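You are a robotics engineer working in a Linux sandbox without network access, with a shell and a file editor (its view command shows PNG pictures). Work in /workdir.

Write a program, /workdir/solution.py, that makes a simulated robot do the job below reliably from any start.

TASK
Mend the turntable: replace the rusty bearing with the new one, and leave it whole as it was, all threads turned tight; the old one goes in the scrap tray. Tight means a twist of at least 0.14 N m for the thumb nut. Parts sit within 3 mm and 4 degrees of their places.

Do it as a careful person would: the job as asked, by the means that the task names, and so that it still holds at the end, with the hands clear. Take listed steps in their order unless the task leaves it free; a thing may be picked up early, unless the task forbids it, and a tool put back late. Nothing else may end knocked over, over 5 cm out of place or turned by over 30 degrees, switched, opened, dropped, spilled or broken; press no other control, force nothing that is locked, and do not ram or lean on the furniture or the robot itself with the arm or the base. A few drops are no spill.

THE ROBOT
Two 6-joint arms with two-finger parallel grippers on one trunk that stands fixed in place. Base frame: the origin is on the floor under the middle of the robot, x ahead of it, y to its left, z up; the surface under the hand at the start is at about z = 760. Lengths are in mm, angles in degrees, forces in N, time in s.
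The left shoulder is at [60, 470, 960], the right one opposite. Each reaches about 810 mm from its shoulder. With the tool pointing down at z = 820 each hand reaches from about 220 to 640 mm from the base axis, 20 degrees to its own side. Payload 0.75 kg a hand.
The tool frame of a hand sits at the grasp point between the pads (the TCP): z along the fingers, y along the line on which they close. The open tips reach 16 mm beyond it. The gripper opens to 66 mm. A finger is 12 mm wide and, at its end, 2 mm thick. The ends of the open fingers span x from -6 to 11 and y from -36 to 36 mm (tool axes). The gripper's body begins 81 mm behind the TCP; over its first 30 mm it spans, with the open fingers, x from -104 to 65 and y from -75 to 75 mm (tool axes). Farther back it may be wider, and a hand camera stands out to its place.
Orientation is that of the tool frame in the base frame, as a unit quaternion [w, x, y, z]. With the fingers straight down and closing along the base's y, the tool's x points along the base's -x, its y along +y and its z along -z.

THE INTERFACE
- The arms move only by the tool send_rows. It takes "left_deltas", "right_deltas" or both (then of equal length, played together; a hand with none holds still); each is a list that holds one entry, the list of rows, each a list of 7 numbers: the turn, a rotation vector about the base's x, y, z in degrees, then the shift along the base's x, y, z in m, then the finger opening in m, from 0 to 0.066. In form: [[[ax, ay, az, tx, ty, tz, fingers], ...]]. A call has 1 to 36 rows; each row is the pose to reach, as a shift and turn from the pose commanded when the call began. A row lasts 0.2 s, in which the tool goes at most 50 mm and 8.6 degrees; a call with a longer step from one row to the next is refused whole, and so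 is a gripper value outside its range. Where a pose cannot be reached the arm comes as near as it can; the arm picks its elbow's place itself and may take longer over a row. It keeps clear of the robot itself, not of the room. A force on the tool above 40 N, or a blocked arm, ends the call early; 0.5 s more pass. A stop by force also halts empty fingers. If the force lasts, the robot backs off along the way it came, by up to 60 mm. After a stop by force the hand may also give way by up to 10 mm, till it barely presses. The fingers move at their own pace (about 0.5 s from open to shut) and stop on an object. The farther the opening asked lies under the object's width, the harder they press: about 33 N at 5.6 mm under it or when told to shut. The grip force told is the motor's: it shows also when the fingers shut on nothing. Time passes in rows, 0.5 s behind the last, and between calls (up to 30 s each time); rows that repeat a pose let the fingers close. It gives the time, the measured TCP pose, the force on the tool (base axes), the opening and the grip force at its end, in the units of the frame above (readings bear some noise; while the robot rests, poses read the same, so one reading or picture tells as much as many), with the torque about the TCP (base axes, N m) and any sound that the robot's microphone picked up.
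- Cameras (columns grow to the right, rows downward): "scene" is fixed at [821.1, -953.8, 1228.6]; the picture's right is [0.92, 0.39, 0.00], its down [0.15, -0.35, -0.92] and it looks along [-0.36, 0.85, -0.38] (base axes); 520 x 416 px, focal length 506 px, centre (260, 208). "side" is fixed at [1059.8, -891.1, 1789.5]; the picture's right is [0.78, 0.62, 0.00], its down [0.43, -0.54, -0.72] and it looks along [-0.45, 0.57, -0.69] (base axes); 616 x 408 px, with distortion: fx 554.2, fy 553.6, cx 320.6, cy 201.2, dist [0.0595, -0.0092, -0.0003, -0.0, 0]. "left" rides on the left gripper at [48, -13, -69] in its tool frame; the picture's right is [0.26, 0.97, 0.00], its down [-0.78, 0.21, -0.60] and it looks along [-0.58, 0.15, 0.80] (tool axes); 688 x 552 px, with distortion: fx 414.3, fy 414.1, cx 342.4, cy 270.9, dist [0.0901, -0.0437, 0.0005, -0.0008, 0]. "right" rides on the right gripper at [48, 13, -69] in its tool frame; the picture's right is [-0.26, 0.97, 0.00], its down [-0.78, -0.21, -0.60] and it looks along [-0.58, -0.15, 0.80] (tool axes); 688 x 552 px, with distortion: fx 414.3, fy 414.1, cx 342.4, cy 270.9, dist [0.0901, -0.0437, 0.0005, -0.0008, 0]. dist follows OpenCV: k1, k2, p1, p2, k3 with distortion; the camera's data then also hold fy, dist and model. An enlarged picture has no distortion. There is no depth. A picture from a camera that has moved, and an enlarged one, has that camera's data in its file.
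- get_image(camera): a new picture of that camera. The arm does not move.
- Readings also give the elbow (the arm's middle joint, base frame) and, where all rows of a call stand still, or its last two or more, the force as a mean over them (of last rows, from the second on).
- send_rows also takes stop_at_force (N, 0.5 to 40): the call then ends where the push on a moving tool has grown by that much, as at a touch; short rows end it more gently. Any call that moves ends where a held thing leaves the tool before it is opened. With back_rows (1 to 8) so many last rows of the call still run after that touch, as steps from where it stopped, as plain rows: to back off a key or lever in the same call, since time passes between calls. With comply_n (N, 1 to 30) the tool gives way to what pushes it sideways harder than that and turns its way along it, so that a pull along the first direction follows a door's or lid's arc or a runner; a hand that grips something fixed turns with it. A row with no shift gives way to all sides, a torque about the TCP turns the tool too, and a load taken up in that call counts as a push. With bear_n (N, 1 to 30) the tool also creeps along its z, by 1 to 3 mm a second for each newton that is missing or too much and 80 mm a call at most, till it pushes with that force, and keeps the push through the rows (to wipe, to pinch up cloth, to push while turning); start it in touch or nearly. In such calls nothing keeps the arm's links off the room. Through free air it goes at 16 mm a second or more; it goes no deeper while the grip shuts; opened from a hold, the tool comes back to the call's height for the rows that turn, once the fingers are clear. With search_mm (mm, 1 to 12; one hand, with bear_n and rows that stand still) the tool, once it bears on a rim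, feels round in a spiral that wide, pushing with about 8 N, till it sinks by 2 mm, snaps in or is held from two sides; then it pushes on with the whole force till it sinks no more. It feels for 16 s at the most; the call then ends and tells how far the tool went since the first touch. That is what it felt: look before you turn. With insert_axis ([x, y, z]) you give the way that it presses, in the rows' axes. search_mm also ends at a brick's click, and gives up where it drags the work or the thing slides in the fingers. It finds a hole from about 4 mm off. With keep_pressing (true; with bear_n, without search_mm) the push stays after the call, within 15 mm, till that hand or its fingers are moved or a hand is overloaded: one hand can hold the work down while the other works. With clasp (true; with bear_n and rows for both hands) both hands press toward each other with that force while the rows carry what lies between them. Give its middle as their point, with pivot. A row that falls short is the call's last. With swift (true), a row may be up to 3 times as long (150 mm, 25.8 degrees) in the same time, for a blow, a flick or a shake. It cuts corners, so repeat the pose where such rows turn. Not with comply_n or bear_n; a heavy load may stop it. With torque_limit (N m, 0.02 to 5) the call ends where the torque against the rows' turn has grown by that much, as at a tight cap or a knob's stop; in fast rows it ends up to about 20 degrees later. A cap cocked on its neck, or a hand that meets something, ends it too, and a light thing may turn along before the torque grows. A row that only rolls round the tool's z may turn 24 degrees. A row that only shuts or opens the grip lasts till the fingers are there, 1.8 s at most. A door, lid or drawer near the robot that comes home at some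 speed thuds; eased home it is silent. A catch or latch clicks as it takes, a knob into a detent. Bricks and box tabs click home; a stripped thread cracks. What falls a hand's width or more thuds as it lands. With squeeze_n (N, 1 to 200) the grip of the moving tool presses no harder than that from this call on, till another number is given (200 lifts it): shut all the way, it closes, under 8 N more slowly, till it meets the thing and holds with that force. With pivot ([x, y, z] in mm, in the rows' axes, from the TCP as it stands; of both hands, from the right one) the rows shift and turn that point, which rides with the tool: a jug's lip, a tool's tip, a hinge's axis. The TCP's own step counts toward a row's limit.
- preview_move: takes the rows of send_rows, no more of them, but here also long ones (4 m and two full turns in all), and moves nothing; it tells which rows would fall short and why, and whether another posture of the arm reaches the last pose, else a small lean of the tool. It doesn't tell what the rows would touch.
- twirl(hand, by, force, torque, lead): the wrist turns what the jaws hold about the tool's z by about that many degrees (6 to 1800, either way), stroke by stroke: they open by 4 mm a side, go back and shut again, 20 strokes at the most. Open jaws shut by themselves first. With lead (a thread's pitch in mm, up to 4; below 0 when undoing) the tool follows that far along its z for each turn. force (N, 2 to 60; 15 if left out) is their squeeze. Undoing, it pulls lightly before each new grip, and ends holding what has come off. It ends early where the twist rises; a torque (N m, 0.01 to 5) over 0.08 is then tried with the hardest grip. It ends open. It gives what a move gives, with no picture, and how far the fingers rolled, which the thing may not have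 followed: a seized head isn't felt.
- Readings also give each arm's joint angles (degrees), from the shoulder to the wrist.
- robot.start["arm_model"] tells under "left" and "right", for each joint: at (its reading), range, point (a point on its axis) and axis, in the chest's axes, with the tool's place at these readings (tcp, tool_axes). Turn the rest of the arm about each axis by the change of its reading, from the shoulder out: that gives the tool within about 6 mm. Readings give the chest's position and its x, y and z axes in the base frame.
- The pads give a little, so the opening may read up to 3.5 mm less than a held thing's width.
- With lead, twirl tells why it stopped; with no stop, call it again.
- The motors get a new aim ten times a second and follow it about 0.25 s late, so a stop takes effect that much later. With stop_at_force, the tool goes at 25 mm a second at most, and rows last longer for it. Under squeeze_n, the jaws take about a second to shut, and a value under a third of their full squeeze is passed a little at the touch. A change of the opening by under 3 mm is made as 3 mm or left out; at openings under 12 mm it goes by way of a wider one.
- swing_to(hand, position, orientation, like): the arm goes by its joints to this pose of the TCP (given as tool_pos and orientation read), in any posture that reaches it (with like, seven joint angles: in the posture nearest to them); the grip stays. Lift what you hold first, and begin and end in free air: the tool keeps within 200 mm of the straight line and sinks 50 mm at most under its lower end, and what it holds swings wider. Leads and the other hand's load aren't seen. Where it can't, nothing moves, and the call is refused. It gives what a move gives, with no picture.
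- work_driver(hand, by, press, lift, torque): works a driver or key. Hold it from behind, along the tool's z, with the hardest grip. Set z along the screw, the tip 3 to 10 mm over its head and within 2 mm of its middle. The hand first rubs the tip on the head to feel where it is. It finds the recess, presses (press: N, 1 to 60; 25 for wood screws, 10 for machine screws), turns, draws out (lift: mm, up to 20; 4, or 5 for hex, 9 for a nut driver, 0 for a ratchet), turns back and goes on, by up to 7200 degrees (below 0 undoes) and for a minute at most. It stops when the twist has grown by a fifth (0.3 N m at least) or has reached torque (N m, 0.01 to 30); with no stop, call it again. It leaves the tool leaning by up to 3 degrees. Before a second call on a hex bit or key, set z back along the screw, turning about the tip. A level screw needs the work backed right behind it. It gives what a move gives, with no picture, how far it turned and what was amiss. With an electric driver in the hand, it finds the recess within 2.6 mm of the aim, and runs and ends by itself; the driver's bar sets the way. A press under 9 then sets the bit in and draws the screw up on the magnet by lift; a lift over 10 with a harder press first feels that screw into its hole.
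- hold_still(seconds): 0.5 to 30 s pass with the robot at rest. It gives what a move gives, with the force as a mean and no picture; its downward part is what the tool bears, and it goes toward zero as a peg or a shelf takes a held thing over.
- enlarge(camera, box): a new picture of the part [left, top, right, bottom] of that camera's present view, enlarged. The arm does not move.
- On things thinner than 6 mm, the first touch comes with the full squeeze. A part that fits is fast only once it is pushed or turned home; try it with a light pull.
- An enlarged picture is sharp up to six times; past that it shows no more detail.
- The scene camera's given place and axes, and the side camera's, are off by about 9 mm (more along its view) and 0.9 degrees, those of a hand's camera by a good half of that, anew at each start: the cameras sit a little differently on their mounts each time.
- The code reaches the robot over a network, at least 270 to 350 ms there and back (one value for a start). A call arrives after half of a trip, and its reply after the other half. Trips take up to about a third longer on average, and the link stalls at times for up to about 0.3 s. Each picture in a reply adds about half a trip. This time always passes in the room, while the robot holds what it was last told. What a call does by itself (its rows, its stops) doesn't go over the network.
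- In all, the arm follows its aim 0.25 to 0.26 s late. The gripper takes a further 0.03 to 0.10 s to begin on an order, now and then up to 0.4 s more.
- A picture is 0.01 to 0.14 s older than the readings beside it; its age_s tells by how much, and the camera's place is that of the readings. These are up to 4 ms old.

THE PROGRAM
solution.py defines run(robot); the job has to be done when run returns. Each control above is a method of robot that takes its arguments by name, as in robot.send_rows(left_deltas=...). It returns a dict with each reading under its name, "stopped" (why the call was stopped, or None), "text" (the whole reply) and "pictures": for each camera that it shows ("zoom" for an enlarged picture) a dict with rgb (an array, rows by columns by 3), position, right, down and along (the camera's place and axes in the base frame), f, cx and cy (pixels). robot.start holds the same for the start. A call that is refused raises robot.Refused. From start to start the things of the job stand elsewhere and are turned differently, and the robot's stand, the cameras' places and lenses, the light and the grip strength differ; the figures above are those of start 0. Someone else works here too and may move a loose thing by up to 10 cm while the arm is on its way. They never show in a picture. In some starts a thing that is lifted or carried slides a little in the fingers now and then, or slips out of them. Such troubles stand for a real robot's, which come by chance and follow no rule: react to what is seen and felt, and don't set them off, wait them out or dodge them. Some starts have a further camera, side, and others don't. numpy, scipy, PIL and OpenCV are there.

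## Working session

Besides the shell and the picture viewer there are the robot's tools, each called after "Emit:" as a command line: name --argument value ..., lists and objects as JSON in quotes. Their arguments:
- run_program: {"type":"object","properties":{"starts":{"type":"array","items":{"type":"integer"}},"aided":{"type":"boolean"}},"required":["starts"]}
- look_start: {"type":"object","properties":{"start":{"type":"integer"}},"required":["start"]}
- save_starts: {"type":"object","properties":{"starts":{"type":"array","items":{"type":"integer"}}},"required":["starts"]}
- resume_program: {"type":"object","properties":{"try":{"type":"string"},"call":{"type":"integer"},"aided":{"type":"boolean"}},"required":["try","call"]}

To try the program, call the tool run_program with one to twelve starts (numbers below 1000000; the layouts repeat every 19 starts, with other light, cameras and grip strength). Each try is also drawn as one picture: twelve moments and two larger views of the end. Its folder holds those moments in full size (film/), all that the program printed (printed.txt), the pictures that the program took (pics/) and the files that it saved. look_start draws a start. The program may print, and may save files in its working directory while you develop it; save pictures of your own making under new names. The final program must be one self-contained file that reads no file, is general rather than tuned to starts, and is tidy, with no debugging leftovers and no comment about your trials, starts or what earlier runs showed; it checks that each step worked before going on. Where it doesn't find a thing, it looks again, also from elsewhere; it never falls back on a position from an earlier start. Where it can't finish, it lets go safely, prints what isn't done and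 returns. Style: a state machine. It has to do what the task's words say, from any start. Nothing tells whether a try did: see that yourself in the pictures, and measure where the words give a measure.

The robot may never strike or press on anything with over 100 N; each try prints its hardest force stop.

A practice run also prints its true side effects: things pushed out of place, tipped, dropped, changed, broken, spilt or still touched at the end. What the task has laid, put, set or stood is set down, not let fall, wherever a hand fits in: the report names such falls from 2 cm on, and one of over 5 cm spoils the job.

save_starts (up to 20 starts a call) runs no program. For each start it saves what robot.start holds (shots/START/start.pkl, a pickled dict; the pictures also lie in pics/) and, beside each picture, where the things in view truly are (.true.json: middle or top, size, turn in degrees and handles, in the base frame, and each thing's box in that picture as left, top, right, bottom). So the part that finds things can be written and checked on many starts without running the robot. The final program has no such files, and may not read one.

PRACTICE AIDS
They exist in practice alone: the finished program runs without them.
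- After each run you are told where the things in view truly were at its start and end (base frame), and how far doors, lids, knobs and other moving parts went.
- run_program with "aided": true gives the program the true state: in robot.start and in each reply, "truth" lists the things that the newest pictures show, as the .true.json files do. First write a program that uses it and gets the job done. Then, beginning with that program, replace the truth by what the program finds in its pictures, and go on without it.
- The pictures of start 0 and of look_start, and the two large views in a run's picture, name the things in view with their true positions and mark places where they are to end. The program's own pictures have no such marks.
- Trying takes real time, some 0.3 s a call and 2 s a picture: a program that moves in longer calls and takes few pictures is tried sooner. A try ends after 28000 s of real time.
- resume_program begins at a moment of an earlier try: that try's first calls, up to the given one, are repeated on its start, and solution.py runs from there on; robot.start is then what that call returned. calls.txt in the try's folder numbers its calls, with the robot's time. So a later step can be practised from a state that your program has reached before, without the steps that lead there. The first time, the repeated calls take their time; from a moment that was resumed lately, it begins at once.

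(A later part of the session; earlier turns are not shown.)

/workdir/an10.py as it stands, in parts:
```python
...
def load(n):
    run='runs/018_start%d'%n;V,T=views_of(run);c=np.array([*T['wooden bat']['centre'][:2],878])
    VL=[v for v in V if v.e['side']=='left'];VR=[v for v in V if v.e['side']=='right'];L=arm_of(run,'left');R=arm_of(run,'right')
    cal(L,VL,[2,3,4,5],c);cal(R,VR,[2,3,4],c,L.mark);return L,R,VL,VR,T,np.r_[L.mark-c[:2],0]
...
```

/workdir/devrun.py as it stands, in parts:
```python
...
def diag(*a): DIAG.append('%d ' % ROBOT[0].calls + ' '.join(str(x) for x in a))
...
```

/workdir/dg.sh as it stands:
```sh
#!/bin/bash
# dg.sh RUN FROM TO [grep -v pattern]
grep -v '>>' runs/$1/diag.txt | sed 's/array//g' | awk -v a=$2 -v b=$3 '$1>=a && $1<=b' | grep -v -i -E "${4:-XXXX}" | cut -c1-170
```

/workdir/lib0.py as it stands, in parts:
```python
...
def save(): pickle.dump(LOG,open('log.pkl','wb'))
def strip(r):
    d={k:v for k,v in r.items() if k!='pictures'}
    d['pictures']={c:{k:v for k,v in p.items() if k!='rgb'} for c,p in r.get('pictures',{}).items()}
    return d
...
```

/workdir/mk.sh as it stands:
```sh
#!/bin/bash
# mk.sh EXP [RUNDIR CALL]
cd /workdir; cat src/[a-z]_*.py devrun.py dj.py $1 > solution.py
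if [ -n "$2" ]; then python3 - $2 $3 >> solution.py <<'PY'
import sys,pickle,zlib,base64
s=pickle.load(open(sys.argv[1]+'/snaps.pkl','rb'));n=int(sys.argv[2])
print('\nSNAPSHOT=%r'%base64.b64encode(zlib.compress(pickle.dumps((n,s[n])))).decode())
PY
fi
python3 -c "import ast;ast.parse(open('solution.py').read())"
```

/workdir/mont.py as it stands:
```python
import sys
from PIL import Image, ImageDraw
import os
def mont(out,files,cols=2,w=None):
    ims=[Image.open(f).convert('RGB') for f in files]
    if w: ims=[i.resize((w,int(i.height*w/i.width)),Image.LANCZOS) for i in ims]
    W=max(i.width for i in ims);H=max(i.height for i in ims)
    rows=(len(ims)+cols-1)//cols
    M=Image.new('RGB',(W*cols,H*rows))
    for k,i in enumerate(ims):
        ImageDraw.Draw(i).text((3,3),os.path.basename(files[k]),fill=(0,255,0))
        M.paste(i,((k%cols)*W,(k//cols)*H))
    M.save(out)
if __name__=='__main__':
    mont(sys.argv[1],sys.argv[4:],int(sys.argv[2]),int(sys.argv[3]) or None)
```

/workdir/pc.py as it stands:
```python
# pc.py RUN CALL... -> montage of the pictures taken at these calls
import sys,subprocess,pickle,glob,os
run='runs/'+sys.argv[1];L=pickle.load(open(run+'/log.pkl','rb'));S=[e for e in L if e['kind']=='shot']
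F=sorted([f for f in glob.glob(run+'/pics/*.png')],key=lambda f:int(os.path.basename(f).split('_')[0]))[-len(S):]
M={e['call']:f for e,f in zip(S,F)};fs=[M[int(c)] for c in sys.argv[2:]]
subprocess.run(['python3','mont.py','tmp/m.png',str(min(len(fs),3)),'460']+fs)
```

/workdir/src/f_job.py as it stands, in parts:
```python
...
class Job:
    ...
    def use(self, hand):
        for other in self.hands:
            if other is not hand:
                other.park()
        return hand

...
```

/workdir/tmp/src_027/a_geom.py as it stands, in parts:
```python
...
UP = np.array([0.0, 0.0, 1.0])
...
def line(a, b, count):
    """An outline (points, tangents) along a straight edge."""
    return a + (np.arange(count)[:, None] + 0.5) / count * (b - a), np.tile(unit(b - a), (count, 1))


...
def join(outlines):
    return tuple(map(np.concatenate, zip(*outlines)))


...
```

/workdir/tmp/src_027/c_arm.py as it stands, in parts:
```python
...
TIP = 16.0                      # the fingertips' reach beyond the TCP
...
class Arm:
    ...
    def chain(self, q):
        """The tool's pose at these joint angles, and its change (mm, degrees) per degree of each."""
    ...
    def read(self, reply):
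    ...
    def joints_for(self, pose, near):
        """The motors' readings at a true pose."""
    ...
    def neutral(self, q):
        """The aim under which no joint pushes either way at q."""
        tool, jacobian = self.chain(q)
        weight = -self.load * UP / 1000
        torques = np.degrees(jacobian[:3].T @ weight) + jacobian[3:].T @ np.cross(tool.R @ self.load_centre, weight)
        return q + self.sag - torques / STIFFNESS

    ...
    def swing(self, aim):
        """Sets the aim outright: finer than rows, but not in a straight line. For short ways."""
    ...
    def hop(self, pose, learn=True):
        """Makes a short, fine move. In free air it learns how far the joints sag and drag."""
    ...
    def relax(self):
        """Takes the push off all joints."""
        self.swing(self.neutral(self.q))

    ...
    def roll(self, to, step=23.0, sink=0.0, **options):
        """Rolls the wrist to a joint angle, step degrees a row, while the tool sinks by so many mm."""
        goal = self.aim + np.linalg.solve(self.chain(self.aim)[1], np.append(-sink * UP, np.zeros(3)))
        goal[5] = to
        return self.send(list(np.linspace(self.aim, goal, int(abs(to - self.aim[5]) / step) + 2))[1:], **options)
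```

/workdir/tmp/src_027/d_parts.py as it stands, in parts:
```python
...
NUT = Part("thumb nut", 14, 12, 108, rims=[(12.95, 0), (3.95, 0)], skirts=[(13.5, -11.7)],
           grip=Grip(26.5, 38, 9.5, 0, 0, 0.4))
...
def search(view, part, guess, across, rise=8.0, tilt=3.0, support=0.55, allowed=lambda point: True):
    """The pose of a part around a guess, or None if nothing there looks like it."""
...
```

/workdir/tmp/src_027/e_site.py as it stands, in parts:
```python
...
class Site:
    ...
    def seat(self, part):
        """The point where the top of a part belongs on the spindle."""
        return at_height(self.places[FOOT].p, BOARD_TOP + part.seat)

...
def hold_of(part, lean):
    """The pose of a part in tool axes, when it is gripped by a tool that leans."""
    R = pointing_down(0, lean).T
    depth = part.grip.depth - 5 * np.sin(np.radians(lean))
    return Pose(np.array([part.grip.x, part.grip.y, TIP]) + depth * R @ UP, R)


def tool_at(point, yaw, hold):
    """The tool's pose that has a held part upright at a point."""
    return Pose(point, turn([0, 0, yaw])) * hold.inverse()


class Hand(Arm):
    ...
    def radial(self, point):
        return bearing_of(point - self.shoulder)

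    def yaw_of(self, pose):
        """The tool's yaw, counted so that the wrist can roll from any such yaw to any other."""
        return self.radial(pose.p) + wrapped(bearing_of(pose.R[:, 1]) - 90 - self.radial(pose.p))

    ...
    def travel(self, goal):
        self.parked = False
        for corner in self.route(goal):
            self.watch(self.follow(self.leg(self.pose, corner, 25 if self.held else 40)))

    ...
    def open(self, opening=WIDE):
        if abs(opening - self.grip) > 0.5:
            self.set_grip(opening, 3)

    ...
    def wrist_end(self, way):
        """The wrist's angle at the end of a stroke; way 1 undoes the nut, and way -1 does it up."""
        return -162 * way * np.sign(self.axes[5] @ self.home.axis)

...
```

```bash
cd /workdir
cat > tg.py <<'EOF'
# tg.py RUN : nut heights, foot place and yaw per stroke, wring swings
import sys,pickle,re,numpy as np
for run in sys.argv[1:]:
    D=open('runs/%s/diag.txt'%run).read().splitlines();L=pickle.load(open('runs/%s/log.pkl'%run,'rb'));print('##',run)
    out='';last=None;c0=0
    for l in D:
        c=int(l.split()[0])
        if '=====' in l and l.split()[-1] in('UNSCREW','TIGHTEN'): out+='\n'+l.split()[-1][0]+'@%d'%c
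        if 'nut height' in l: out+=' h%.1f'%float(l.split()[-1]);c0=c
        if '   foot' in l:
            m=re.search(r'\[(.*?), (.*?),.*?\] (\S+)',l);f=m and '(%d %d %d)'%tuple(map(float,m.groups()))
            if f!=last: out+='%s@%d'%(f,c)
            last=f
        if 'wring' in l: out+=' WRING '+' '.join('%.2f'%e['r']['left_moment'][2] for e in L if e['kind']=='swing' and c0<e['call']<=c and e['r']['left_gripper_force']>15)+' g%.0f'%[e['r']['left_gripper_force'] for e in L if e['kind']=='swing' and e['call']==c][0]
    print(out.strip())
EOF
python3 tg.py 027_start5 027_start6 027_start7 027_start8 027_start9 027_start10; tail -1 runs/027_start8/diag.txt
```

```text
## 027_start5
U@75 h0.1(336 39 -147)@90 h1.5 h2.5 h3.4(336 39 -146)@116 h5.2 h5.8 h6.9 h7.6 h7.7
T@424 h7.2 h6.0 h5.2 h3.8 h2.9(335 39 -147)@468 h1.4 h0.4 h-0.2 WRING 0.25 0.28 g33
## 027_start6
U@79 h0.4(434 106 -99)@92 h1.4 h2.9 h3.7 h4.6 h6.2 h7.1 h7.9 h7.8
T@439 h7.3 h6.1 h5.0 h4.4 h3.1 h1.9(434 107 -99)@494 h1.0 h-0.3(434 107 -100)@508 h0.1 WRING 0.31 g31
## 027_start7
U@74 h1.0(372 39 -84)@91 h2.2 h3.0 h4.2 h5.1 h6.4 h7.3 h8.1 h8.3 h8.2
T@443 h7.3(372 38 -84)@460 h6.1 h5.1 h4.0 h2.8(372 39 -84)@488 h1.6 h0.8 h-0.0 h0.0(371 39 -85)@519 WRING 0.46 g29
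## 027_start8
U@80 h0.6(434 73 -108)@97 h1.6(434 77 -104)@108 h2.7 h4.0 h5.0 h6.0 h7.3 h8.1 h8.4 h8.1
T@461 h7.0(433 77 -104)@473 h6.3 h5.0 h3.7 h2.9 h1.4 h0.6
T@532 h-0.4(435 41 -121)@555
T@558 h-0.6(421 40 -132)@574 h-0.5 WRING 0.09 0.24 0.31 g32
## 027_start9
U@80 h0.5(367 71 -93)@95 h1.9 h3.1 h3.9 h5.3 h6.3 h7.3 h7.8 h8.6 h7.9
T@430 h7.1(367 70 -93)@448 h6.5 h5.2 h4.3 h3.1 h2.1(367 71 -93)@485 h0.7(361 70 -99)@499 h0.3 WRING 0.16 0.25 0.29 g33
## 027_start10
U@73 h0.1(374 111 -118)@85 h1.1 h2.3 h3.6 h4.4 h5.4 h6.6(374 111 -117)@129 h7.5 h7.7 h7.7
T@448 h7.0 h5.9 h5.1 h4.0 h3.1 h1.8 h0.4 h-0.2 h-0.3(374 111 -118)@519 WRING 0.23 0.29 g33
662 SURVEY@0 BAT_OFF@44 UNSCREW@80 NUT_OFF@172 PLATE_OFF@199 OLD_OFF@237 NEW_ON@299 PLATE_ON@373 NUT_ON@426 TIGHTEN@461 TIGHTEN@532 TIGHTEN@558 BAT_ON@594 CHECK@653
```

```bash
cd /workdir && ./dg.sh 027_start8 514 575 'fits' | cut -c1-150; grep -E '^5(2[5-9]|3[0-2]|5[5-8]) .*>>' runs/027_start8/diag.txt | cut -c1-200; echo; ./dg.sh 027_start9 485 500 'fits' | cut -c1-150
```

```text
515   roll () J6 161.4 lead 0.60 M [-0.06 -0.08  0.  ] Fz -2.5 None
516 sight left thumb nut [439.1   84.7  879.44] ax [0.28 0.22] d [ 6.1   7.7  -0.56] true (([433.,  77., 880.]), 0)
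516 nut height 1.44
516    foot [433.0, 77.0, 824.0] -104.0 nut yaw 108.0 w 37.9 gf 0.1
517   hop left [439.1   84.7  885.94] err [ 1.95 -0.06  2.49 -0.33 -0.49 -0.08] Fz 5.7
518   hop left [439.1   84.7  885.94] err [ 0.3  -0.22 -1.07 -0.22  0.05 -0.05] Fz 4.1
520   roll () J6 -161.1 lead -0.90 M [0.04 0.12 0.06] Fz 2.4 None
523   roll () J6 161.5 lead 0.50 M [ 0.2   0.17 -0.03] Fz 3.0 None
524 sight left thumb nut [438.75  84.89 878.62] ax [-0.18  0.37] d [ 5.75  7.89 -0.38] true (([433.,  77., 879.]), 0)
524 nut height 0.62
524    foot [433.0, 77.0, 824.0] -104.0 nut yaw 136.0 w 37.9 gf 0.1
525   hop left [438.75  84.89 885.12] err [ 0.92 -0.09  0.53 -0.07  0.05 -0.01] Fz -1.3
526   hop left [438.75  84.89 885.12] err [ 0.14  0.36  1.3  -0.09  0.05 -0.03] Fz -1.7
528   roll () J6 -161.7 lead -0.30 M [-0.26 -0.45  0.05] Fz -0.9 None
531   roll () J6 161.2 lead 0.80 M [ 0.26  0.16 -0.07] Fz 2.4 None
532 sight left thumb nut NONE d None true (([435.,  41., 878.]), 0)
532 ===== TIGHTEN
534   HOP left [435.63  80.12 903.6 ] err [-1.    0.68 -0.62  0.28  0.29  0.07] Fz -8.0
535   HOP left [435.63  80.12 914.62] err [-0.84  0.24 -0.21  0.2   0.22 -0.05] Fz -7.6
537  travel left [ 414.5   127.7  1061.53] yaw -60 err [-1.59  1.41  3.42  0.07 -0.31  0.23]
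539  travel left [431.69  60.15 947.4 ] yaw -48 err [-3.34 -1.62  1.37  0.18 -0.01 -0.05]
542  travel left [442.09  48.89 975.2 ] yaw -48 err [-20.72   5.16  -0.99   0.11   0.11  -0.04]
543 sight left thumb nut [442.95  48.15 876.91] ax [-0.44 -0.18] d [ 7.95  7.15 -1.09] true (([435.,  41., 878.]), 0)
544  travel left [442.95  48.15 906.91] yaw -48 err [-1.6   2.49  0.81  0.18  0.18  0.06]
545 sight left thumb nut [443.67  47.86 876.21] ax [-1.5   1.55] d [ 8.67  6.86 -1.79] true (([435.,  41., 878.]), 0)
546   hop left [443.67  47.86 896.21] err [-0.25  0.69 -1.91  0.14  0.14 -0.03] Fz 4.4
547   hop left [443.67  47.86 896.21] err [-0.22  1.92 -3.95  0.61  0.29  0.28] Fz -3.3
548   hop left [443.67  47.86 896.21] err [ 0.24 -1.14 -0.21 -0.06 -0.17  0.05] Fz -2.1
549   hop left [443.67  47.86 896.21] err [ 0.79 -1.13  1.81 -0.58 -0.26  0.1 ] Fz 0.9
550   hop left [443.67  47.86 896.21] err [-0.24  0.52 -0.47  0.24 -0.17 -0.15] Fz -3.1
551   HOP left [443.67  47.86 887.46] err [-0.04 -0.52 -1.43  0.14  0.29 -0.05] Fz 5.3
552   HOP left [443.67  47.86 882.71] err [-0.53  0.88 -1.9   0.38  0.48  0.1 ] Fz -5.8
554   roll () J6 161.5 lead 0.50 M [ 0.13  0.22 -0.02] Fz 0.4 None
555 sight left thumb nut [441.73  49.07 877.59] ax [-0.25  0.42] d [ 6.73  8.07 -0.41] true (([435.,  41., 878.]), 0)
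555 nut height -0.41
555    foot [435.0, 41.0, 824.0] -121.0 nut yaw -153.0 w 39.6 gf 0.0
556   hop left [441.73  49.07 884.09] err [ 0.5  -0.07 -0.75  0.01  0.15 -0.07] Fz 0.3
558 STOP stopped in row 15 (left hand): the held thing left the tool; the commanded pose is now the measured one
558   roll () J6 -161.2 lead 0.01 M [0.2  0.01 0.04] Fz -5.1 stopped in row 15 (left hand): the held thing left the tool; the commanded pose is now th
558 ===== TIGHTEN
561   HOP left [439.31  43.33 901.53] err [-0.24  0.69 -1.35  0.19  0.16  0.  ] Fz -8.1
562   HOP left [439.31  43.33 914.12] err [-0.53  0.73 -0.45  0.17  0.15 -0.03] Fz -6.4
565  travel left [441.73  49.07 974.09] yaw -48 err [-15.23   4.61 -14.03   0.99   1.01  -0.03]
566 sight left thumb nut [429.4   47.   877.19] ax [-0.54 -0.14] d [ 8.4   7.   -0.81] true (([421.,  40., 878.]), 0)
567  travel left [429.4   47.   907.19] yaw -48 err [ 0.89  0.94 -3.9   0.33  0.03 -0.02]
568 sight left thumb nut [429.    47.29 878.01] ax [-0.07 -0.45] d [8.   7.29 0.01] true (([421.,  40., 878.]), 0)
569   hop left [429.    47.29 898.01] err [ 0.4   0.12 -0.42 -0.01  0.02 -0.04] Fz 2.1
570   HOP left [429.    47.29 889.26] err [-0.31 -0.34 -0.95 -0.15  0.01 -0.09] Fz 4.4
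571   HOP left [429.    47.29 884.51] err [-0.67 -0.15 -1.88  0.13  0.26 -0.  ] Fz 6.0
573   roll () J6 161.3 lead 0.70 M [-0.26 -0.14  0.  ] Fz -4.2 None
574 sight left thumb nut [428.12  47.99 877.39] ax [-0.29  0.26] d [ 7.12  7.99 -0.61] true (([421.,  40., 878.]), 0)
574 nut height -0.61
574    foot [421.0, 40.0, 824.0] -132.0 nut yaw -175.0 w 39.6 gf 0.0
575   hop left [428.12  47.99 883.89] err [ 0.04 -0.37  0.89 -0.06 -0.05 -0.05] Fz -0.9

485 sight left thumb nut [367.59  77.62 880.06] ax [0.09 0.55] d [0.59 6.62 0.06] true (([367.,  71., 880.]), 0)
485 nut height 2.06
485    foot [367.0, 71.0, 824.0] -93.0 nut yaw 114.0 w 37.5 gf 0.0
486   hop left [367.59  77.62 886.56] err [-1.15  0.46 -2.7   0.18  0.09 -0.06] Fz 1.6
487   hop left [367.59  77.62 886.56] err [-1.25  0.81 -0.71  0.31  0.29 -0.08] Fz -7.8
488   hop left [367.59  77.62 886.56] err [ 0.58 -1.05  2.43 -0.28 -0.29  0.08] Fz -4.1
489   hop left [367.59  77.62 886.56] err [-0.65  0.68 -0.82  0.12  0.16  0.07] Fz 3.8
490   hop left [367.59  77.62 886.56] err [-0.77  1.44 -3.3   0.42  0.38 -0.19] Fz -0.7
491   hop left [367.59  77.62 886.56] err [ 1.71  0.11 -0.91  0.16 -0.19  0.23] Fz -7.6
492   hop left [367.59  77.62 886.56] err [-0.12 -2.83  2.5  -0.59 -0.18 -0.21] Fz -1.8
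493   hop left [367.59  77.62 886.56] err [-0.34  0.68 -1.79  0.21 -0.03  0.05] Fz 4.1
495   roll () J6 -161.3 lead -0.70 M [-0.07  0.12  0.09] Fz 3.4 None
498   roll () J6 161.1 lead 0.90 M [-0.17 -0.23 -0.01] Fz -2.5 None
499 sight left thumb nut [361.28  77.49 878.65] ax [-0.18  0.24] d [ 0.28  7.49 -0.35] true (([361.,  70., 879.]), 0)
499 nut height 0.65
499    foot [361.0, 70.0, 824.0] -99.0 nut yaw 159.0 w 37.8 gf 0.0
500   hop left [361.28  77.49 885.15] err [ 0.57  0.08  0.82  0.17 -0.19 -0.14] Fz -1.3
```

```bash
cd /workdir && cat > tr.py <<'EOF'
# tr.py RUN A B : pose after each motion call
import sys,pickle,numpy as np
np.set_printoptions(suppress=True,precision=1,linewidth=200)
L=pickle.load(open('runs/%s/log.pkl'%sys.argv[1],'rb'))
for e in L:
    if e['kind'] in('rows','swing') and int(sys.argv[2])<=e['call']<=int(sys.argv[3]):
        r=e['r'];s=e['side'];print(e['call'],e['kind'][0],'t%.1f'%r['t'],e['pose'][0],'ax',np.degrees(e['pose'][1][:2,2]),'J6 %.0f'%e['q'][5],'w',r[s+'_grip_width'],'g',r[s+'_gripper_force'],'F',r[s+'_contact_force'],'Mz',r[s+'_moment'][2],e.get('o') or '')
EOF
python3 tr.py 027_start8 518 531; echo; python3 tr.py 027_start8 556 559; echo;  python3 tr.py 027_start9 493 498; echo; python3 tr.py 027_start8 98 107; python3 pc.py 027_start8 524 532 555
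```

```text
518 s t743.4 [439.4  84.5 884.9] ax [-0.  -0.2] J6 162 w 37.9 g 0.1 F [4.7, -3.4, 4.1] Mz -0.03 
519 r t745.5 [439.2  86.2 884.2] ax [-0.2  0.3] J6 162 w 27.4 g 6.3 F [-5.8, 7.7, 2.1] Mz -0.01 {'squeeze_n': 5.0}
520 r t749.4 [439.8  84.6 882.9] ax [-0.3  0.1] J6 -161 w 26.8 g 4.0 F [-0.3, 2.1, 2.4] Mz 0.06 
521 s t750.4 [439.4  84.9 883.8] ax [-0.4  0.2] J6 -161 w 27.0 g 5.3 F [-12.7, 12.9, -7.0] Mz 0.01 
522 r t752.1 [439.6  84.6 883.8] ax [-0.3  0.1] J6 -161 w 37.9 g 0.1 F [6.3, -6.9, 0.8] Mz -0.04 
523 r t756.0 [440.2  84.2 883.7] ax [-0.2  0. ] J6 161 w 37.9 g 0.1 F [12.0, -11.9, 3.0] Mz -0.03 
525 s t757.8 [439.7  84.8 885.6] ax [-0.  -0.1] J6 162 w 37.9 g 0.0 F [17.3, -17.1, -1.3] Mz 0.0 
526 s t758.9 [438.9  85.3 886.4] ax [-0.  -0.1] J6 162 w 37.9 g 0.1 F [13.3, -13.0, -1.7] Mz -0.04 
527 r t761.0 [439.4  85.4 886.9] ax [ 0.7 -0.1] J6 162 w 27.4 g 3.8 F [18.0, -16.9, 0.0] Mz -0.06 {'squeeze_n': 5.0}
528 r t765.4 [435.4  78.6 889. ] ax [ 0.6 -1.1] J6 -162 w 21.8 g 6.9 F [-1.5, -3.0, -0.9] Mz 0.05 
529 s t766.6 [436.7  77.7 889. ] ax [ 1.  -1.4] J6 -162 w 20.2 g 2.5 F [13.5, -13.9, 2.0] Mz 0.0 
530 r t768.2 [435.2  79.3 888.8] ax [ 0.6 -0.9] J6 -162 w 38.2 g 0.0 F [-3.8, 2.8, -2.5] Mz -0.05 
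531 r t772.2 [436.   79.8 892.7] ax [ 0.9 -1.2] J6 161 w 38.2 g 0.0 F [2.3, -3.2, 2.4] Mz -0.07 

556 s t807.7 [442.2  49.  883.3] ax [-0.2  0. ] J6 162 w 39.6 g 0.0 F [19.6, -24.0, 0.3] Mz 0.02 
557 r t810.5 [442.6  49.7 883.5] ax [-0.1  0.1] J6 162 w 27.4 g 7.1 F [14.1, -16.5, 0.2] Mz 0.02 {'squeeze_n': 5.0}
558 r t815.3 [440.4  43.8 888.3] ax [ 0.5 -1.2] J6 -161 w 22.5 g 1.7 F [-10.0, 9.9, -5.1] Mz 0.04 
559 s t816.3 [439.8  41.9 888.4] ax [ 0.7 -1.4] J6 -161 w 18.4 g 3.0 F [-10.6, 11.4, -8.2] Mz 0.04 

493 s t685.0 [367.2  78.3 884.8] ax [0.  0.2] J6 162 w 37.5 g 0.1 F [1.6, -2.1, 4.1] Mz -0.01 
494 r t687.6 [367.   79.8 883. ] ax [-0.3  0.6] J6 162 w 27.3 g 6.7 F [1.3, -2.5, 6.4] Mz 0.02 {'squeeze_n': 5.0}
495 r t691.5 [361.3  77.5 881.7] ax [-1.   0.7] J6 -161 w 27.0 g 5.0 F [-7.1, 4.5, 3.4] Mz 0.09 
496 s t692.5 [361.5  77.3 881.9] ax [-0.9  0.8] J6 -161 w 27.0 g 5.4 F [0.3, -1.4, -0.5] Mz -0.04 
497 r t694.2 [361.1  77.3 882. ] ax [-1.   0.8] J6 -161 w 37.8 g 0.0 F [-2.9, 3.7, -1.2] Mz 0.01 
498 r t698.0 [361.4  77.6 882.1] ax [-1.   0.9] J6 161 w 37.8 g 0.0 F [-1.0, 1.0, -2.5] Mz -0.01 

98 s t139.1 [439.8  79.1 885.6] ax [ 0.1 -0.3] J6 -162 w 37.5 g 0.1 F [18.0, -19.4, -0.2] Mz 0.0 
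99 s t140.1 [439.1  80.4 885.5] ax [0.2 0.1] J6 -162 w 37.5 g 0.1 F [16.4, -16.2, -1.5] Mz 0.0 
100 s t141.3 [438.2  79.4 885.1] ax [0.  0.2] J6 -162 w 37.5 g 0.1 F [-14.0, 15.5, -0.4] Mz -0.05 
101 s t142.4 [439.2  77.9 884.6] ax [ 0.2 -0.1] J6 -162 w 37.5 g 0.1 F [-5.6, 5.2, 1.8] Mz -0.04 
102 s t143.5 [439.   79.7 884.5] ax [-0.3 -0. ] J6 -162 w 37.5 g 0.0 F [12.0, -13.8, -3.5] Mz 0.03 
103 r t145.0 [438.8  80.7 886.5] ax [-0.3 -0.1] J6 -162 w 26.4 g 32.0 F [15.4, -16.9, 0.4] Mz -0.02 {'squeeze_n': 200.0}
104 r t148.9 [440.   85.5 887.6] ax [-0.6  0.5] J6 161 w 26.4 g 31.9 F [9.4, -7.4, 0.6] Mz -0.04 
105 s t150.0 [439.8  85.7 887.7] ax [-0.6  0.5] J6 161 w 26.4 g 31.6 F [-1.5, 0.5, 0.5] Mz 0.07 
106 r t151.7 [439.8  85.6 887.9] ax [-0.6  0.5] J6 161 w 38.4 g 0.1 F [-0.2, -0.5, -1.9] Mz 0.06 
107 r t155.6 [440.2  85.5 888.3] ax [-0.6  0.4] J6 -161 w 38.4 g 0.1 F [-6.0, 6.2, -3.7] Mz 0.02 
```

View /workdir/tmp/m.png

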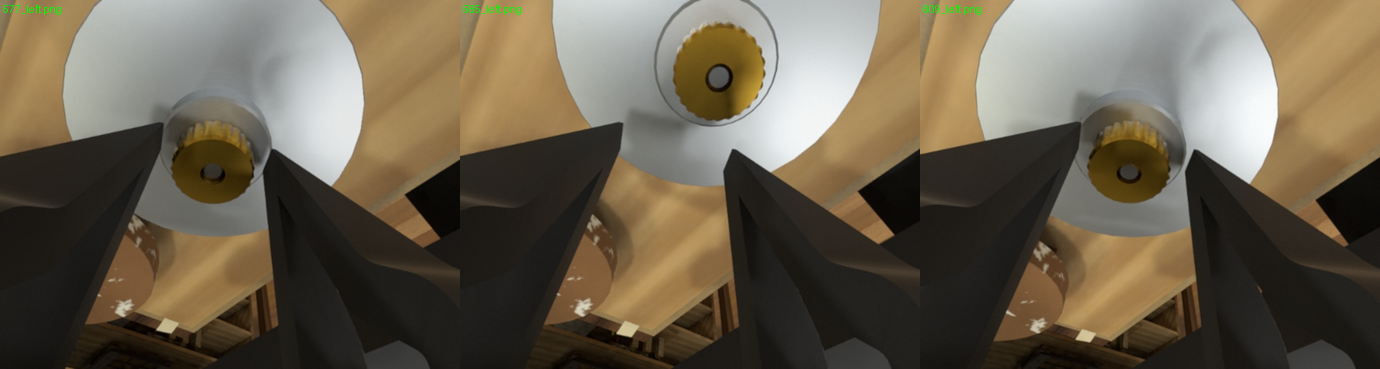

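```bash
cd /workdir
grep -h '>>' runs/027_*/diag.txt | sed 's/^[0-9]* *>> //' | sed 's/[-0-9.]\+/N/g' | sort | uniq -c | sort -rn | head -12 | cut -c1-200
cat > tj.py <<'EOF'
import sys,pickle,numpy as np
np.set_printoptions(suppress=True,precision=2,linewidth=200)
L=pickle.load(open('runs/%s/log.pkl'%sys.argv[1],'rb'))
for e in L:
    if e['kind']=='swing' and int(sys.argv[2])<=e['call']<=int(sys.argv[3]):
        print(e['call'],'daim',(e['aims'][0]-e['a0'])[:5],'dq',(e['q']-e['q0'])[:5],'lead',(e['aims'][0]-e['q'])[:5],'sag',e['sag'][1:3],'f2 %.2f'%e['fr'][1])
EOF
python3 tj.py 027_start9 486 493; python3 tj.py 027_start8 98 102; python3 tj.py 027_start8 546 552
```

```text
486 daim [-0.22  0.    0.78  0.32 -0.55] dq [-0.08  0.09  0.6   0.19 -0.56] lead [-0.19 -1.32 -0.24  0.13  0.1 ] sag [-1.37 -0.27] f2 1.31
487 daim [-0.03 -1.46 -0.91  0.01  0.56] dq [-0.05 -0.04 -0.33  0.08  0.6 ] lead [-0.17 -2.74 -0.82  0.06  0.07] sag [-1.37 -0.38] f2 1.31
488 daim [-0.01 -0.03  0.   -0.01 -0.58] dq [ 0.   -0.26 -0.17 -0.1  -0.39] lead [-0.19 -2.5  -0.65  0.15 -0.12] sag [-1.39 -0.39] f2 1.32
489 daim [-0.01  2.66  0.79  0.02  0.5 ] dq [-0.05  0.2   0.3   0.12  0.1 ] lead [-0.15 -0.05 -0.16  0.05  0.29] sag [-1.33 -0.39] f2 1.28
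490 daim [ 0.   -0.   -0.85 -0.36 -0.01] dq [-0.04  0.29 -0.01 -0.01  0.1 ] lead [-0.11 -0.34 -1.   -0.3   0.18] sag [-1.33 -0.44] f2 1.28
491 daim [ 0.32 -2.56 -0.05 -0.01 -0.48] dq [-0.01 -0.03 -0.42 -0.3  -0.1 ] lead [ 0.23 -2.86 -0.62 -0.   -0.19] sag [-1.33 -0.49] f2 1.28
492 daim [ 0.02 -0.13  0.88  0.42  0.  ] dq [ 0.18 -0.39  0.    0.49 -0.2 ] lead [ 0.06 -2.6   0.26 -0.08  0.01] sag [-1.4  -0.41] f2 1.33
493 daim [-0.36  2.67  0.08 -0.41  0.47] dq [-0.08  0.2   0.51 -0.39  0.01] lead [-0.22 -0.13 -0.17 -0.1   0.47] sag [-1.36 -0.33] f2 1.30
98 daim [-0.1  -1.92  1.01  0.31 -0.48] dq [-0.22 -0.66  0.61  0.41 -0.42] lead [-0.09 -2.95  0.05 -0.03 -0.09] sag [-1.59 -0.41] f2 1.37
99 daim [ 0.35  0.01  0.02 -0.38  0.52] dq [ 0.11 -0.23  0.43 -0.4  -0.05] lead [ 0.15 -2.71 -0.36 -0.02  0.48] sag [-1.59 -0.39] f2 1.37
100 daim [-0.01  2.74 -0.91  0.42  0.06] dq [ 0.1   0.23 -0.35  0.1   0.33] lead [ 0.04 -0.2  -0.92  0.29  0.2 ] sag [-1.59 -0.5 ] f2 1.37
101 daim [-0.32  0.    0.    0.05 -0.52] dq [-0.    0.18 -0.21  0.1  -0.3 ] lead [-0.28 -0.38 -0.7   0.24 -0.02] sag [-1.58 -0.51] f2 1.37
102 daim [-0.04 -2.74  0.8   0.02  0.53] dq [-0.22  0.    0.    0.29  0.4 ] lead [-0.09 -3.12  0.09 -0.04  0.11] sag [-1.58 -0.51] f2 1.37
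546 daim [ 0.    0.3   1.47 -0.   -1.77] dq [-0.01  0.96  0.52 -0.06 -1.47] lead [-0.06 -0.19 -0.23 -0.19 -0.02] sag [-1.55 -0.31] f2 1.38
547 daim [ 0.   -0.01 -0.9   0.    0.52] dq [-0.01  0.27 -0.12 -0.2   0.29] lead [-0.05 -0.47 -1.    0.02  0.22] sag [-1.55 -0.41] f2 1.38
548 daim [ 0.29 -2.76 -0.06  0.34 -0.52] dq [ 0.13 -0.12 -0.5   0.11 -0.18] lead [ 0.1  -3.11 -0.57  0.24 -0.12] sag [-1.55 -0.47] f2 1.38
549 daim [-0.35 -0.09  0.89  0.02  0.01] dq [-0.14 -0.48  0.52  0.29 -0.49] lead [-0.1  -2.72 -0.2  -0.02  0.38] sag [-1.61 -0.38] f2 1.41
550 daim [ 0.34  2.86 -0.87 -0.4   0.49] dq [ 0.14  0.18  0.09 -0.49  0.4 ] lead [ 0.1  -0.05 -1.15  0.07  0.47] sag [-1.52 -0.44] f2 1.35
551 daim [-0.34  0.17  2.16  0.43 -2.01] dq [-0.09  0.78  0.37  0.41 -0.92] lead [-0.16 -0.65  0.63  0.09 -0.62] sag [-1.48 -0.54] f2 1.38
552 daim [ 0.   -2.66  0.72 -0.34 -0.82] dq [-0.05 -0.    1.   -0.02 -0.69] lead [-0.11 -3.31  0.35 -0.23 -0.75] sag [-1.48 -0.54] f2 1.38
```

```bash
cd /workdir && cat > an13.py <<'EOF'
import pickle,glob,numpy as np
from PIL import Image,ImageDraw
rows=[]
for f in sorted(glob.glob('runs/027_*/log.pkl')):
    L=[e for e in pickle.load(open(f,'rb')) if e['kind'] in('swing','rows')]
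    for p,e in zip(L,L[1:]):
        if e['kind']=='swing' and e['side']=='left' and p['side']=='left' and e['load']==0 and e['r']['left_gripper_force']<1:
            rows.append((e['aims'][0]-e['q0']-np.array([0,-1.45,-.42,0,.05,0]),e['q']-e['q0'],(p['aims'][-1]-p['q']-np.array([0,-1.45,-.42,0,.05,0])),int(f.split('start')[1].split('/')[0])))
X=np.array([r[0] for r in rows]);Y=np.array([r[1] for r in rows]);P=np.array([r[2] for r in rows]);print(len(X))
im=Image.new('RGB',(1500,800),'white');d=ImageDraw.Draw(im)
for j,R in zip(range(5),(0.8,3,1.6,1,1.4)):
    ox,oy=250+500*(j%3),200+400*(j//3);d.line([ox-240,oy,ox+240,oy],'gray');d.line([ox,oy-190,ox,oy+190],'gray');d.text((ox-230,oy-190),'J%d range %.1f'%(j+1,R),'black')
    d.line([ox-190,oy+190,ox+190,oy-190],'lightgray')
    for x,y,p in zip(X[:,j],Y[:,j],P[:,j]):
        if abs(x)<R*1.25 and abs(y)<R: u,v=ox+190*x/R,oy-190*y/R;d.ellipse([u-1.5,v-1.5,u+1.5,v+1.5],'red' if p>0 else 'blue')
im.save('tmp/m.png')
EOF
python3 an13.py
```

```text
685
```

View /workdir/tmp/m.png

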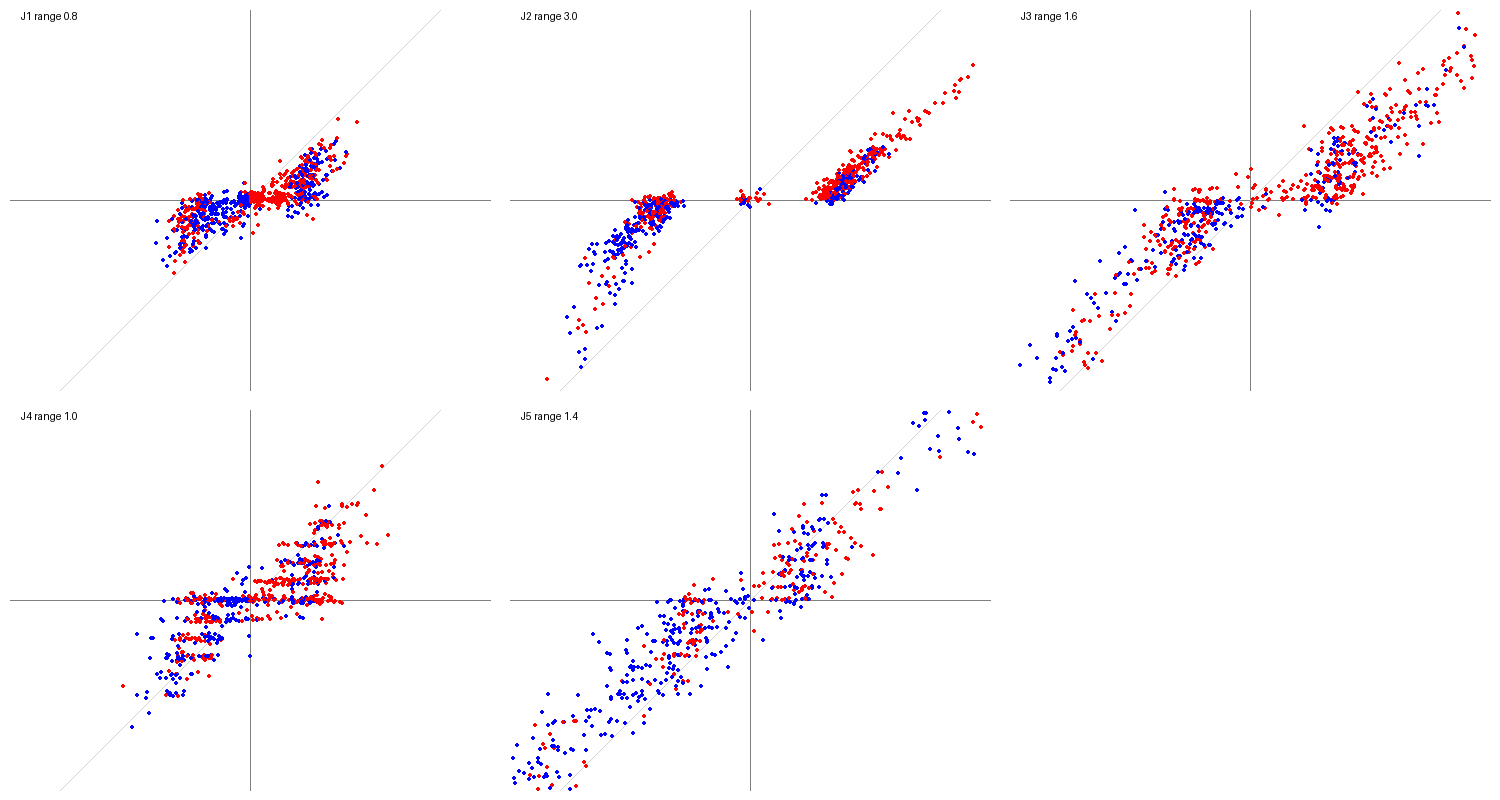

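```bash
cd /workdir && cat > e17.py <<'EOF'
import itertools
def main(robot):
    J=STATE['J'];h=J.use(J.main);rng=np.random.default_rng(0)
    h.open(38);hold=hold_of(NUT,0);seat=J.site.seat(NUT)+45*UP
    h.travel(tool_at(seat,h.radial(seat),hold))
    def miss(pose):
        now=h.pose;return np.r_[now.p+TIP*now.axis-pose.p-TIP*pose.axis,np.degrees(now.axis-pose.axis)[:2]]
    W=np.array([1,1,.45,.7,.7])
    def v0(pose): h.hop(pose)
    def mk(fr,dead,subset=False,gain=1.0):
        fr=np.array(fr);dead=np.array(dead)
        def f(pose):
            goal=h.joints_for(pose,h.q);d=goal-h.q
            if subset:
                tool,Jc=h.chain(h.q+h.offsets);ax=tool.axis
                da=np.cross(Jc[3:].T,ax).T
                A=np.vstack([Jc[:3]+TIP*np.radians(da),da[:2]])[:,:5]*W[:,None];m=-miss(pose)*W;sig=np.array([.07,.12,.17,.13,.2]);best=(np.inf,None)
                for S in itertools.product([False,True],repeat=5):
                    S=np.array(S)
                    if not S.any(): continue
                    x=np.linalg.lstsq(A[:,S],m,rcond=None)[0];c=((A[:,S]@x-m)**2).sum()+((A[:,S]*sig[S])**2).sum()
                    if c<best[0]: dd=np.zeros(6);dd[:5][S]=x;best=(c,dd)
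                d=best[1]
            d=d*(np.abs(d)>dead)
            h.swing(h.neutral(h.q+gain*d)+np.sign(d)*fr)
        return f
    f1=[.13,h.friction[1]-.1,.35,.1,.1,.2];f2=[.1,h.friction[1]-.2,.28,.06,.05,.2]
    print(h.sag,h.friction)
    V=dict(v0=v0,v1=mk(f1,[.04,.08,.08,.12,.12,.3]),v2=mk(f1,[.01]*6,True),v3=mk(f2,[.01]*6,True),v4=mk(f2,[.04,.06,.06,.1,.1,.3]))
    R={k:([],[]) for k in V};way=1
    for n in range(22):
        for k,f in V.items():
            h.relax();way=-way;h.roll(h.wrist_end(way))
            pose=tool_at(seat+rng.normal(0,1,3)*[1,1,1.3],h.yaw_of(h.pose),hold)
            for i in range(9):
                e=miss(pose)
                if i: R[k][1].append(e)
                if np.linalg.norm(e[:3]*W[:3])<0.8 and np.hypot(*e[3:])<0.8 or i==8: break
                f(pose)
            R[k][0].append(i)
    for k,(n,e) in R.items(): print(k,'hops %.2f'%np.mean(n),n,'rms',np.sqrt(np.mean(np.square(e),0)),'max',np.abs(e).max(0))
EOF
./mk.sh e17.py runs/027_start8 461
```

```text
(no output)
```

Emit:
resume_program --try "027_start8" --call 461 --aided true

```text
start 8: the program ran to its end; ended at 1558 s after 543 calls; force stops 0; side effects: none; picture: runs/028_start8/film.png
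truly, at the start (base frame, mm): turntable foot middle [434.0, 73.0, 824.0], turned -108.0 degrees; new bearing middle [374.0, -150.0, 776.0], turned -100.0 degrees; turntable plate middle [434.0, 73.0, 843.0], turned -108.0 degrees; wooden bat middle [434.0, 73.0, 867.0], turned -108.0 degrees; thumb nut middle [434.0, 73.0, 872.0], turned -108.0 degrees; rusty bearing middle [434.0, 73.0, 816.0], turned -108.0 degrees; whirler scrap top [462.0, -177.0, 774.0], turned -90.0 degrees; scrap tray middle [462.0, -177.0, 783.0], turned -90.0 degrees; repair board middle [401.0, 47.0, 778.0], turned -90.0 degrees
truly, at the end (base frame, mm): turntable foot middle [433.0, 77.0, 824.0], turned -104.0 degrees; new bearing middle [433.0, 76.0, 816.0], turned -85.0 degrees; turntable plate middle [433.0, 76.0, 843.0], turned -103.0 degrees; wooden bat middle [448.0, 268.0, 806.0], turned -109.0 degrees; thumb nut middle [433.0, 77.0, 879.0], turned -93.0 degrees; rusty bearing middle [461.0, -175.0, 780.0], turned -105.0 degrees; whirler scrap top [463.0, -177.0, 774.0], turned -90.0 degrees; repair board middle [401.0, 47.0, 778.0], turned -90.0 degrees; scrap tray middle [463.0, -177.0, 783.0], turned -90.0 degrees; painted plate middle [699.0, -18.0, 771.0], turned -90.0 degrees; phone middle [659.0, 283.0, 765.0], turned -126.0 degrees; palette middle [799.0, 142.0, 766.0], turned -52.0 degrees; turntable leaflet middle [374.0, -554.0, 893.0], turned -89.0 degrees
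[-0.03 -1.53 -0.33  0.17 -0.04 -0.18] [0.16 1.25 0.4  0.17 0.24 0.24]
v0 hops 2.55 [1, 2, 1, 1, 2, 1, 1, 1, 2, 1, 6, 2, 8, 2, 3, 1, 1, 3, 3, 2, 4, 8] rms [0.85 0.59 1.3  0.21 0.2 ] max [2.04 1.39 3.33 0.54 0.49]
v1 hops 1.91 [0, 1, 2, 4, 1, 1, 1, 1, 2, 1, 0, 5, 1, 1, 2, 2, 3, 1, 1, 2, 8, 2] rms [0.63 0.52 0.75 0.13 0.09] max [1.47 1.19 1.63 0.28 0.26]
v2 hops 2.95 [3, 2, 1, 1, 8, 1, 1, 1, 0, 8, 0, 3, 2, 1, 6, 3, 7, 8, 4, 0, 2, 3] rms [0.66 0.63 1.14 0.35 0.41] max [1.66 1.88 2.81 0.85 1.25]
v3 hops 4.14 [1, 2, 1, 8, 1, 1, 2, 8, 2, 7, 2, 8, 6, 1, 2, 5, 8, 2, 8, 6, 8, 2] rms [0.66 0.54 1.66 0.42 0.38] max [1.8  1.38 5.13 0.88 0.73]
v4 hops 3.05 [1, 1, 2, 5, 2, 2, 5, 3, 4, 5, 8, 6, 2, 2, 1, 1, 1, 4, 1, 4, 6, 1] rms [0.51 0.47 1.78 0.23 0.21] max [1.32 1.18 3.35 0.46 0.43]
```

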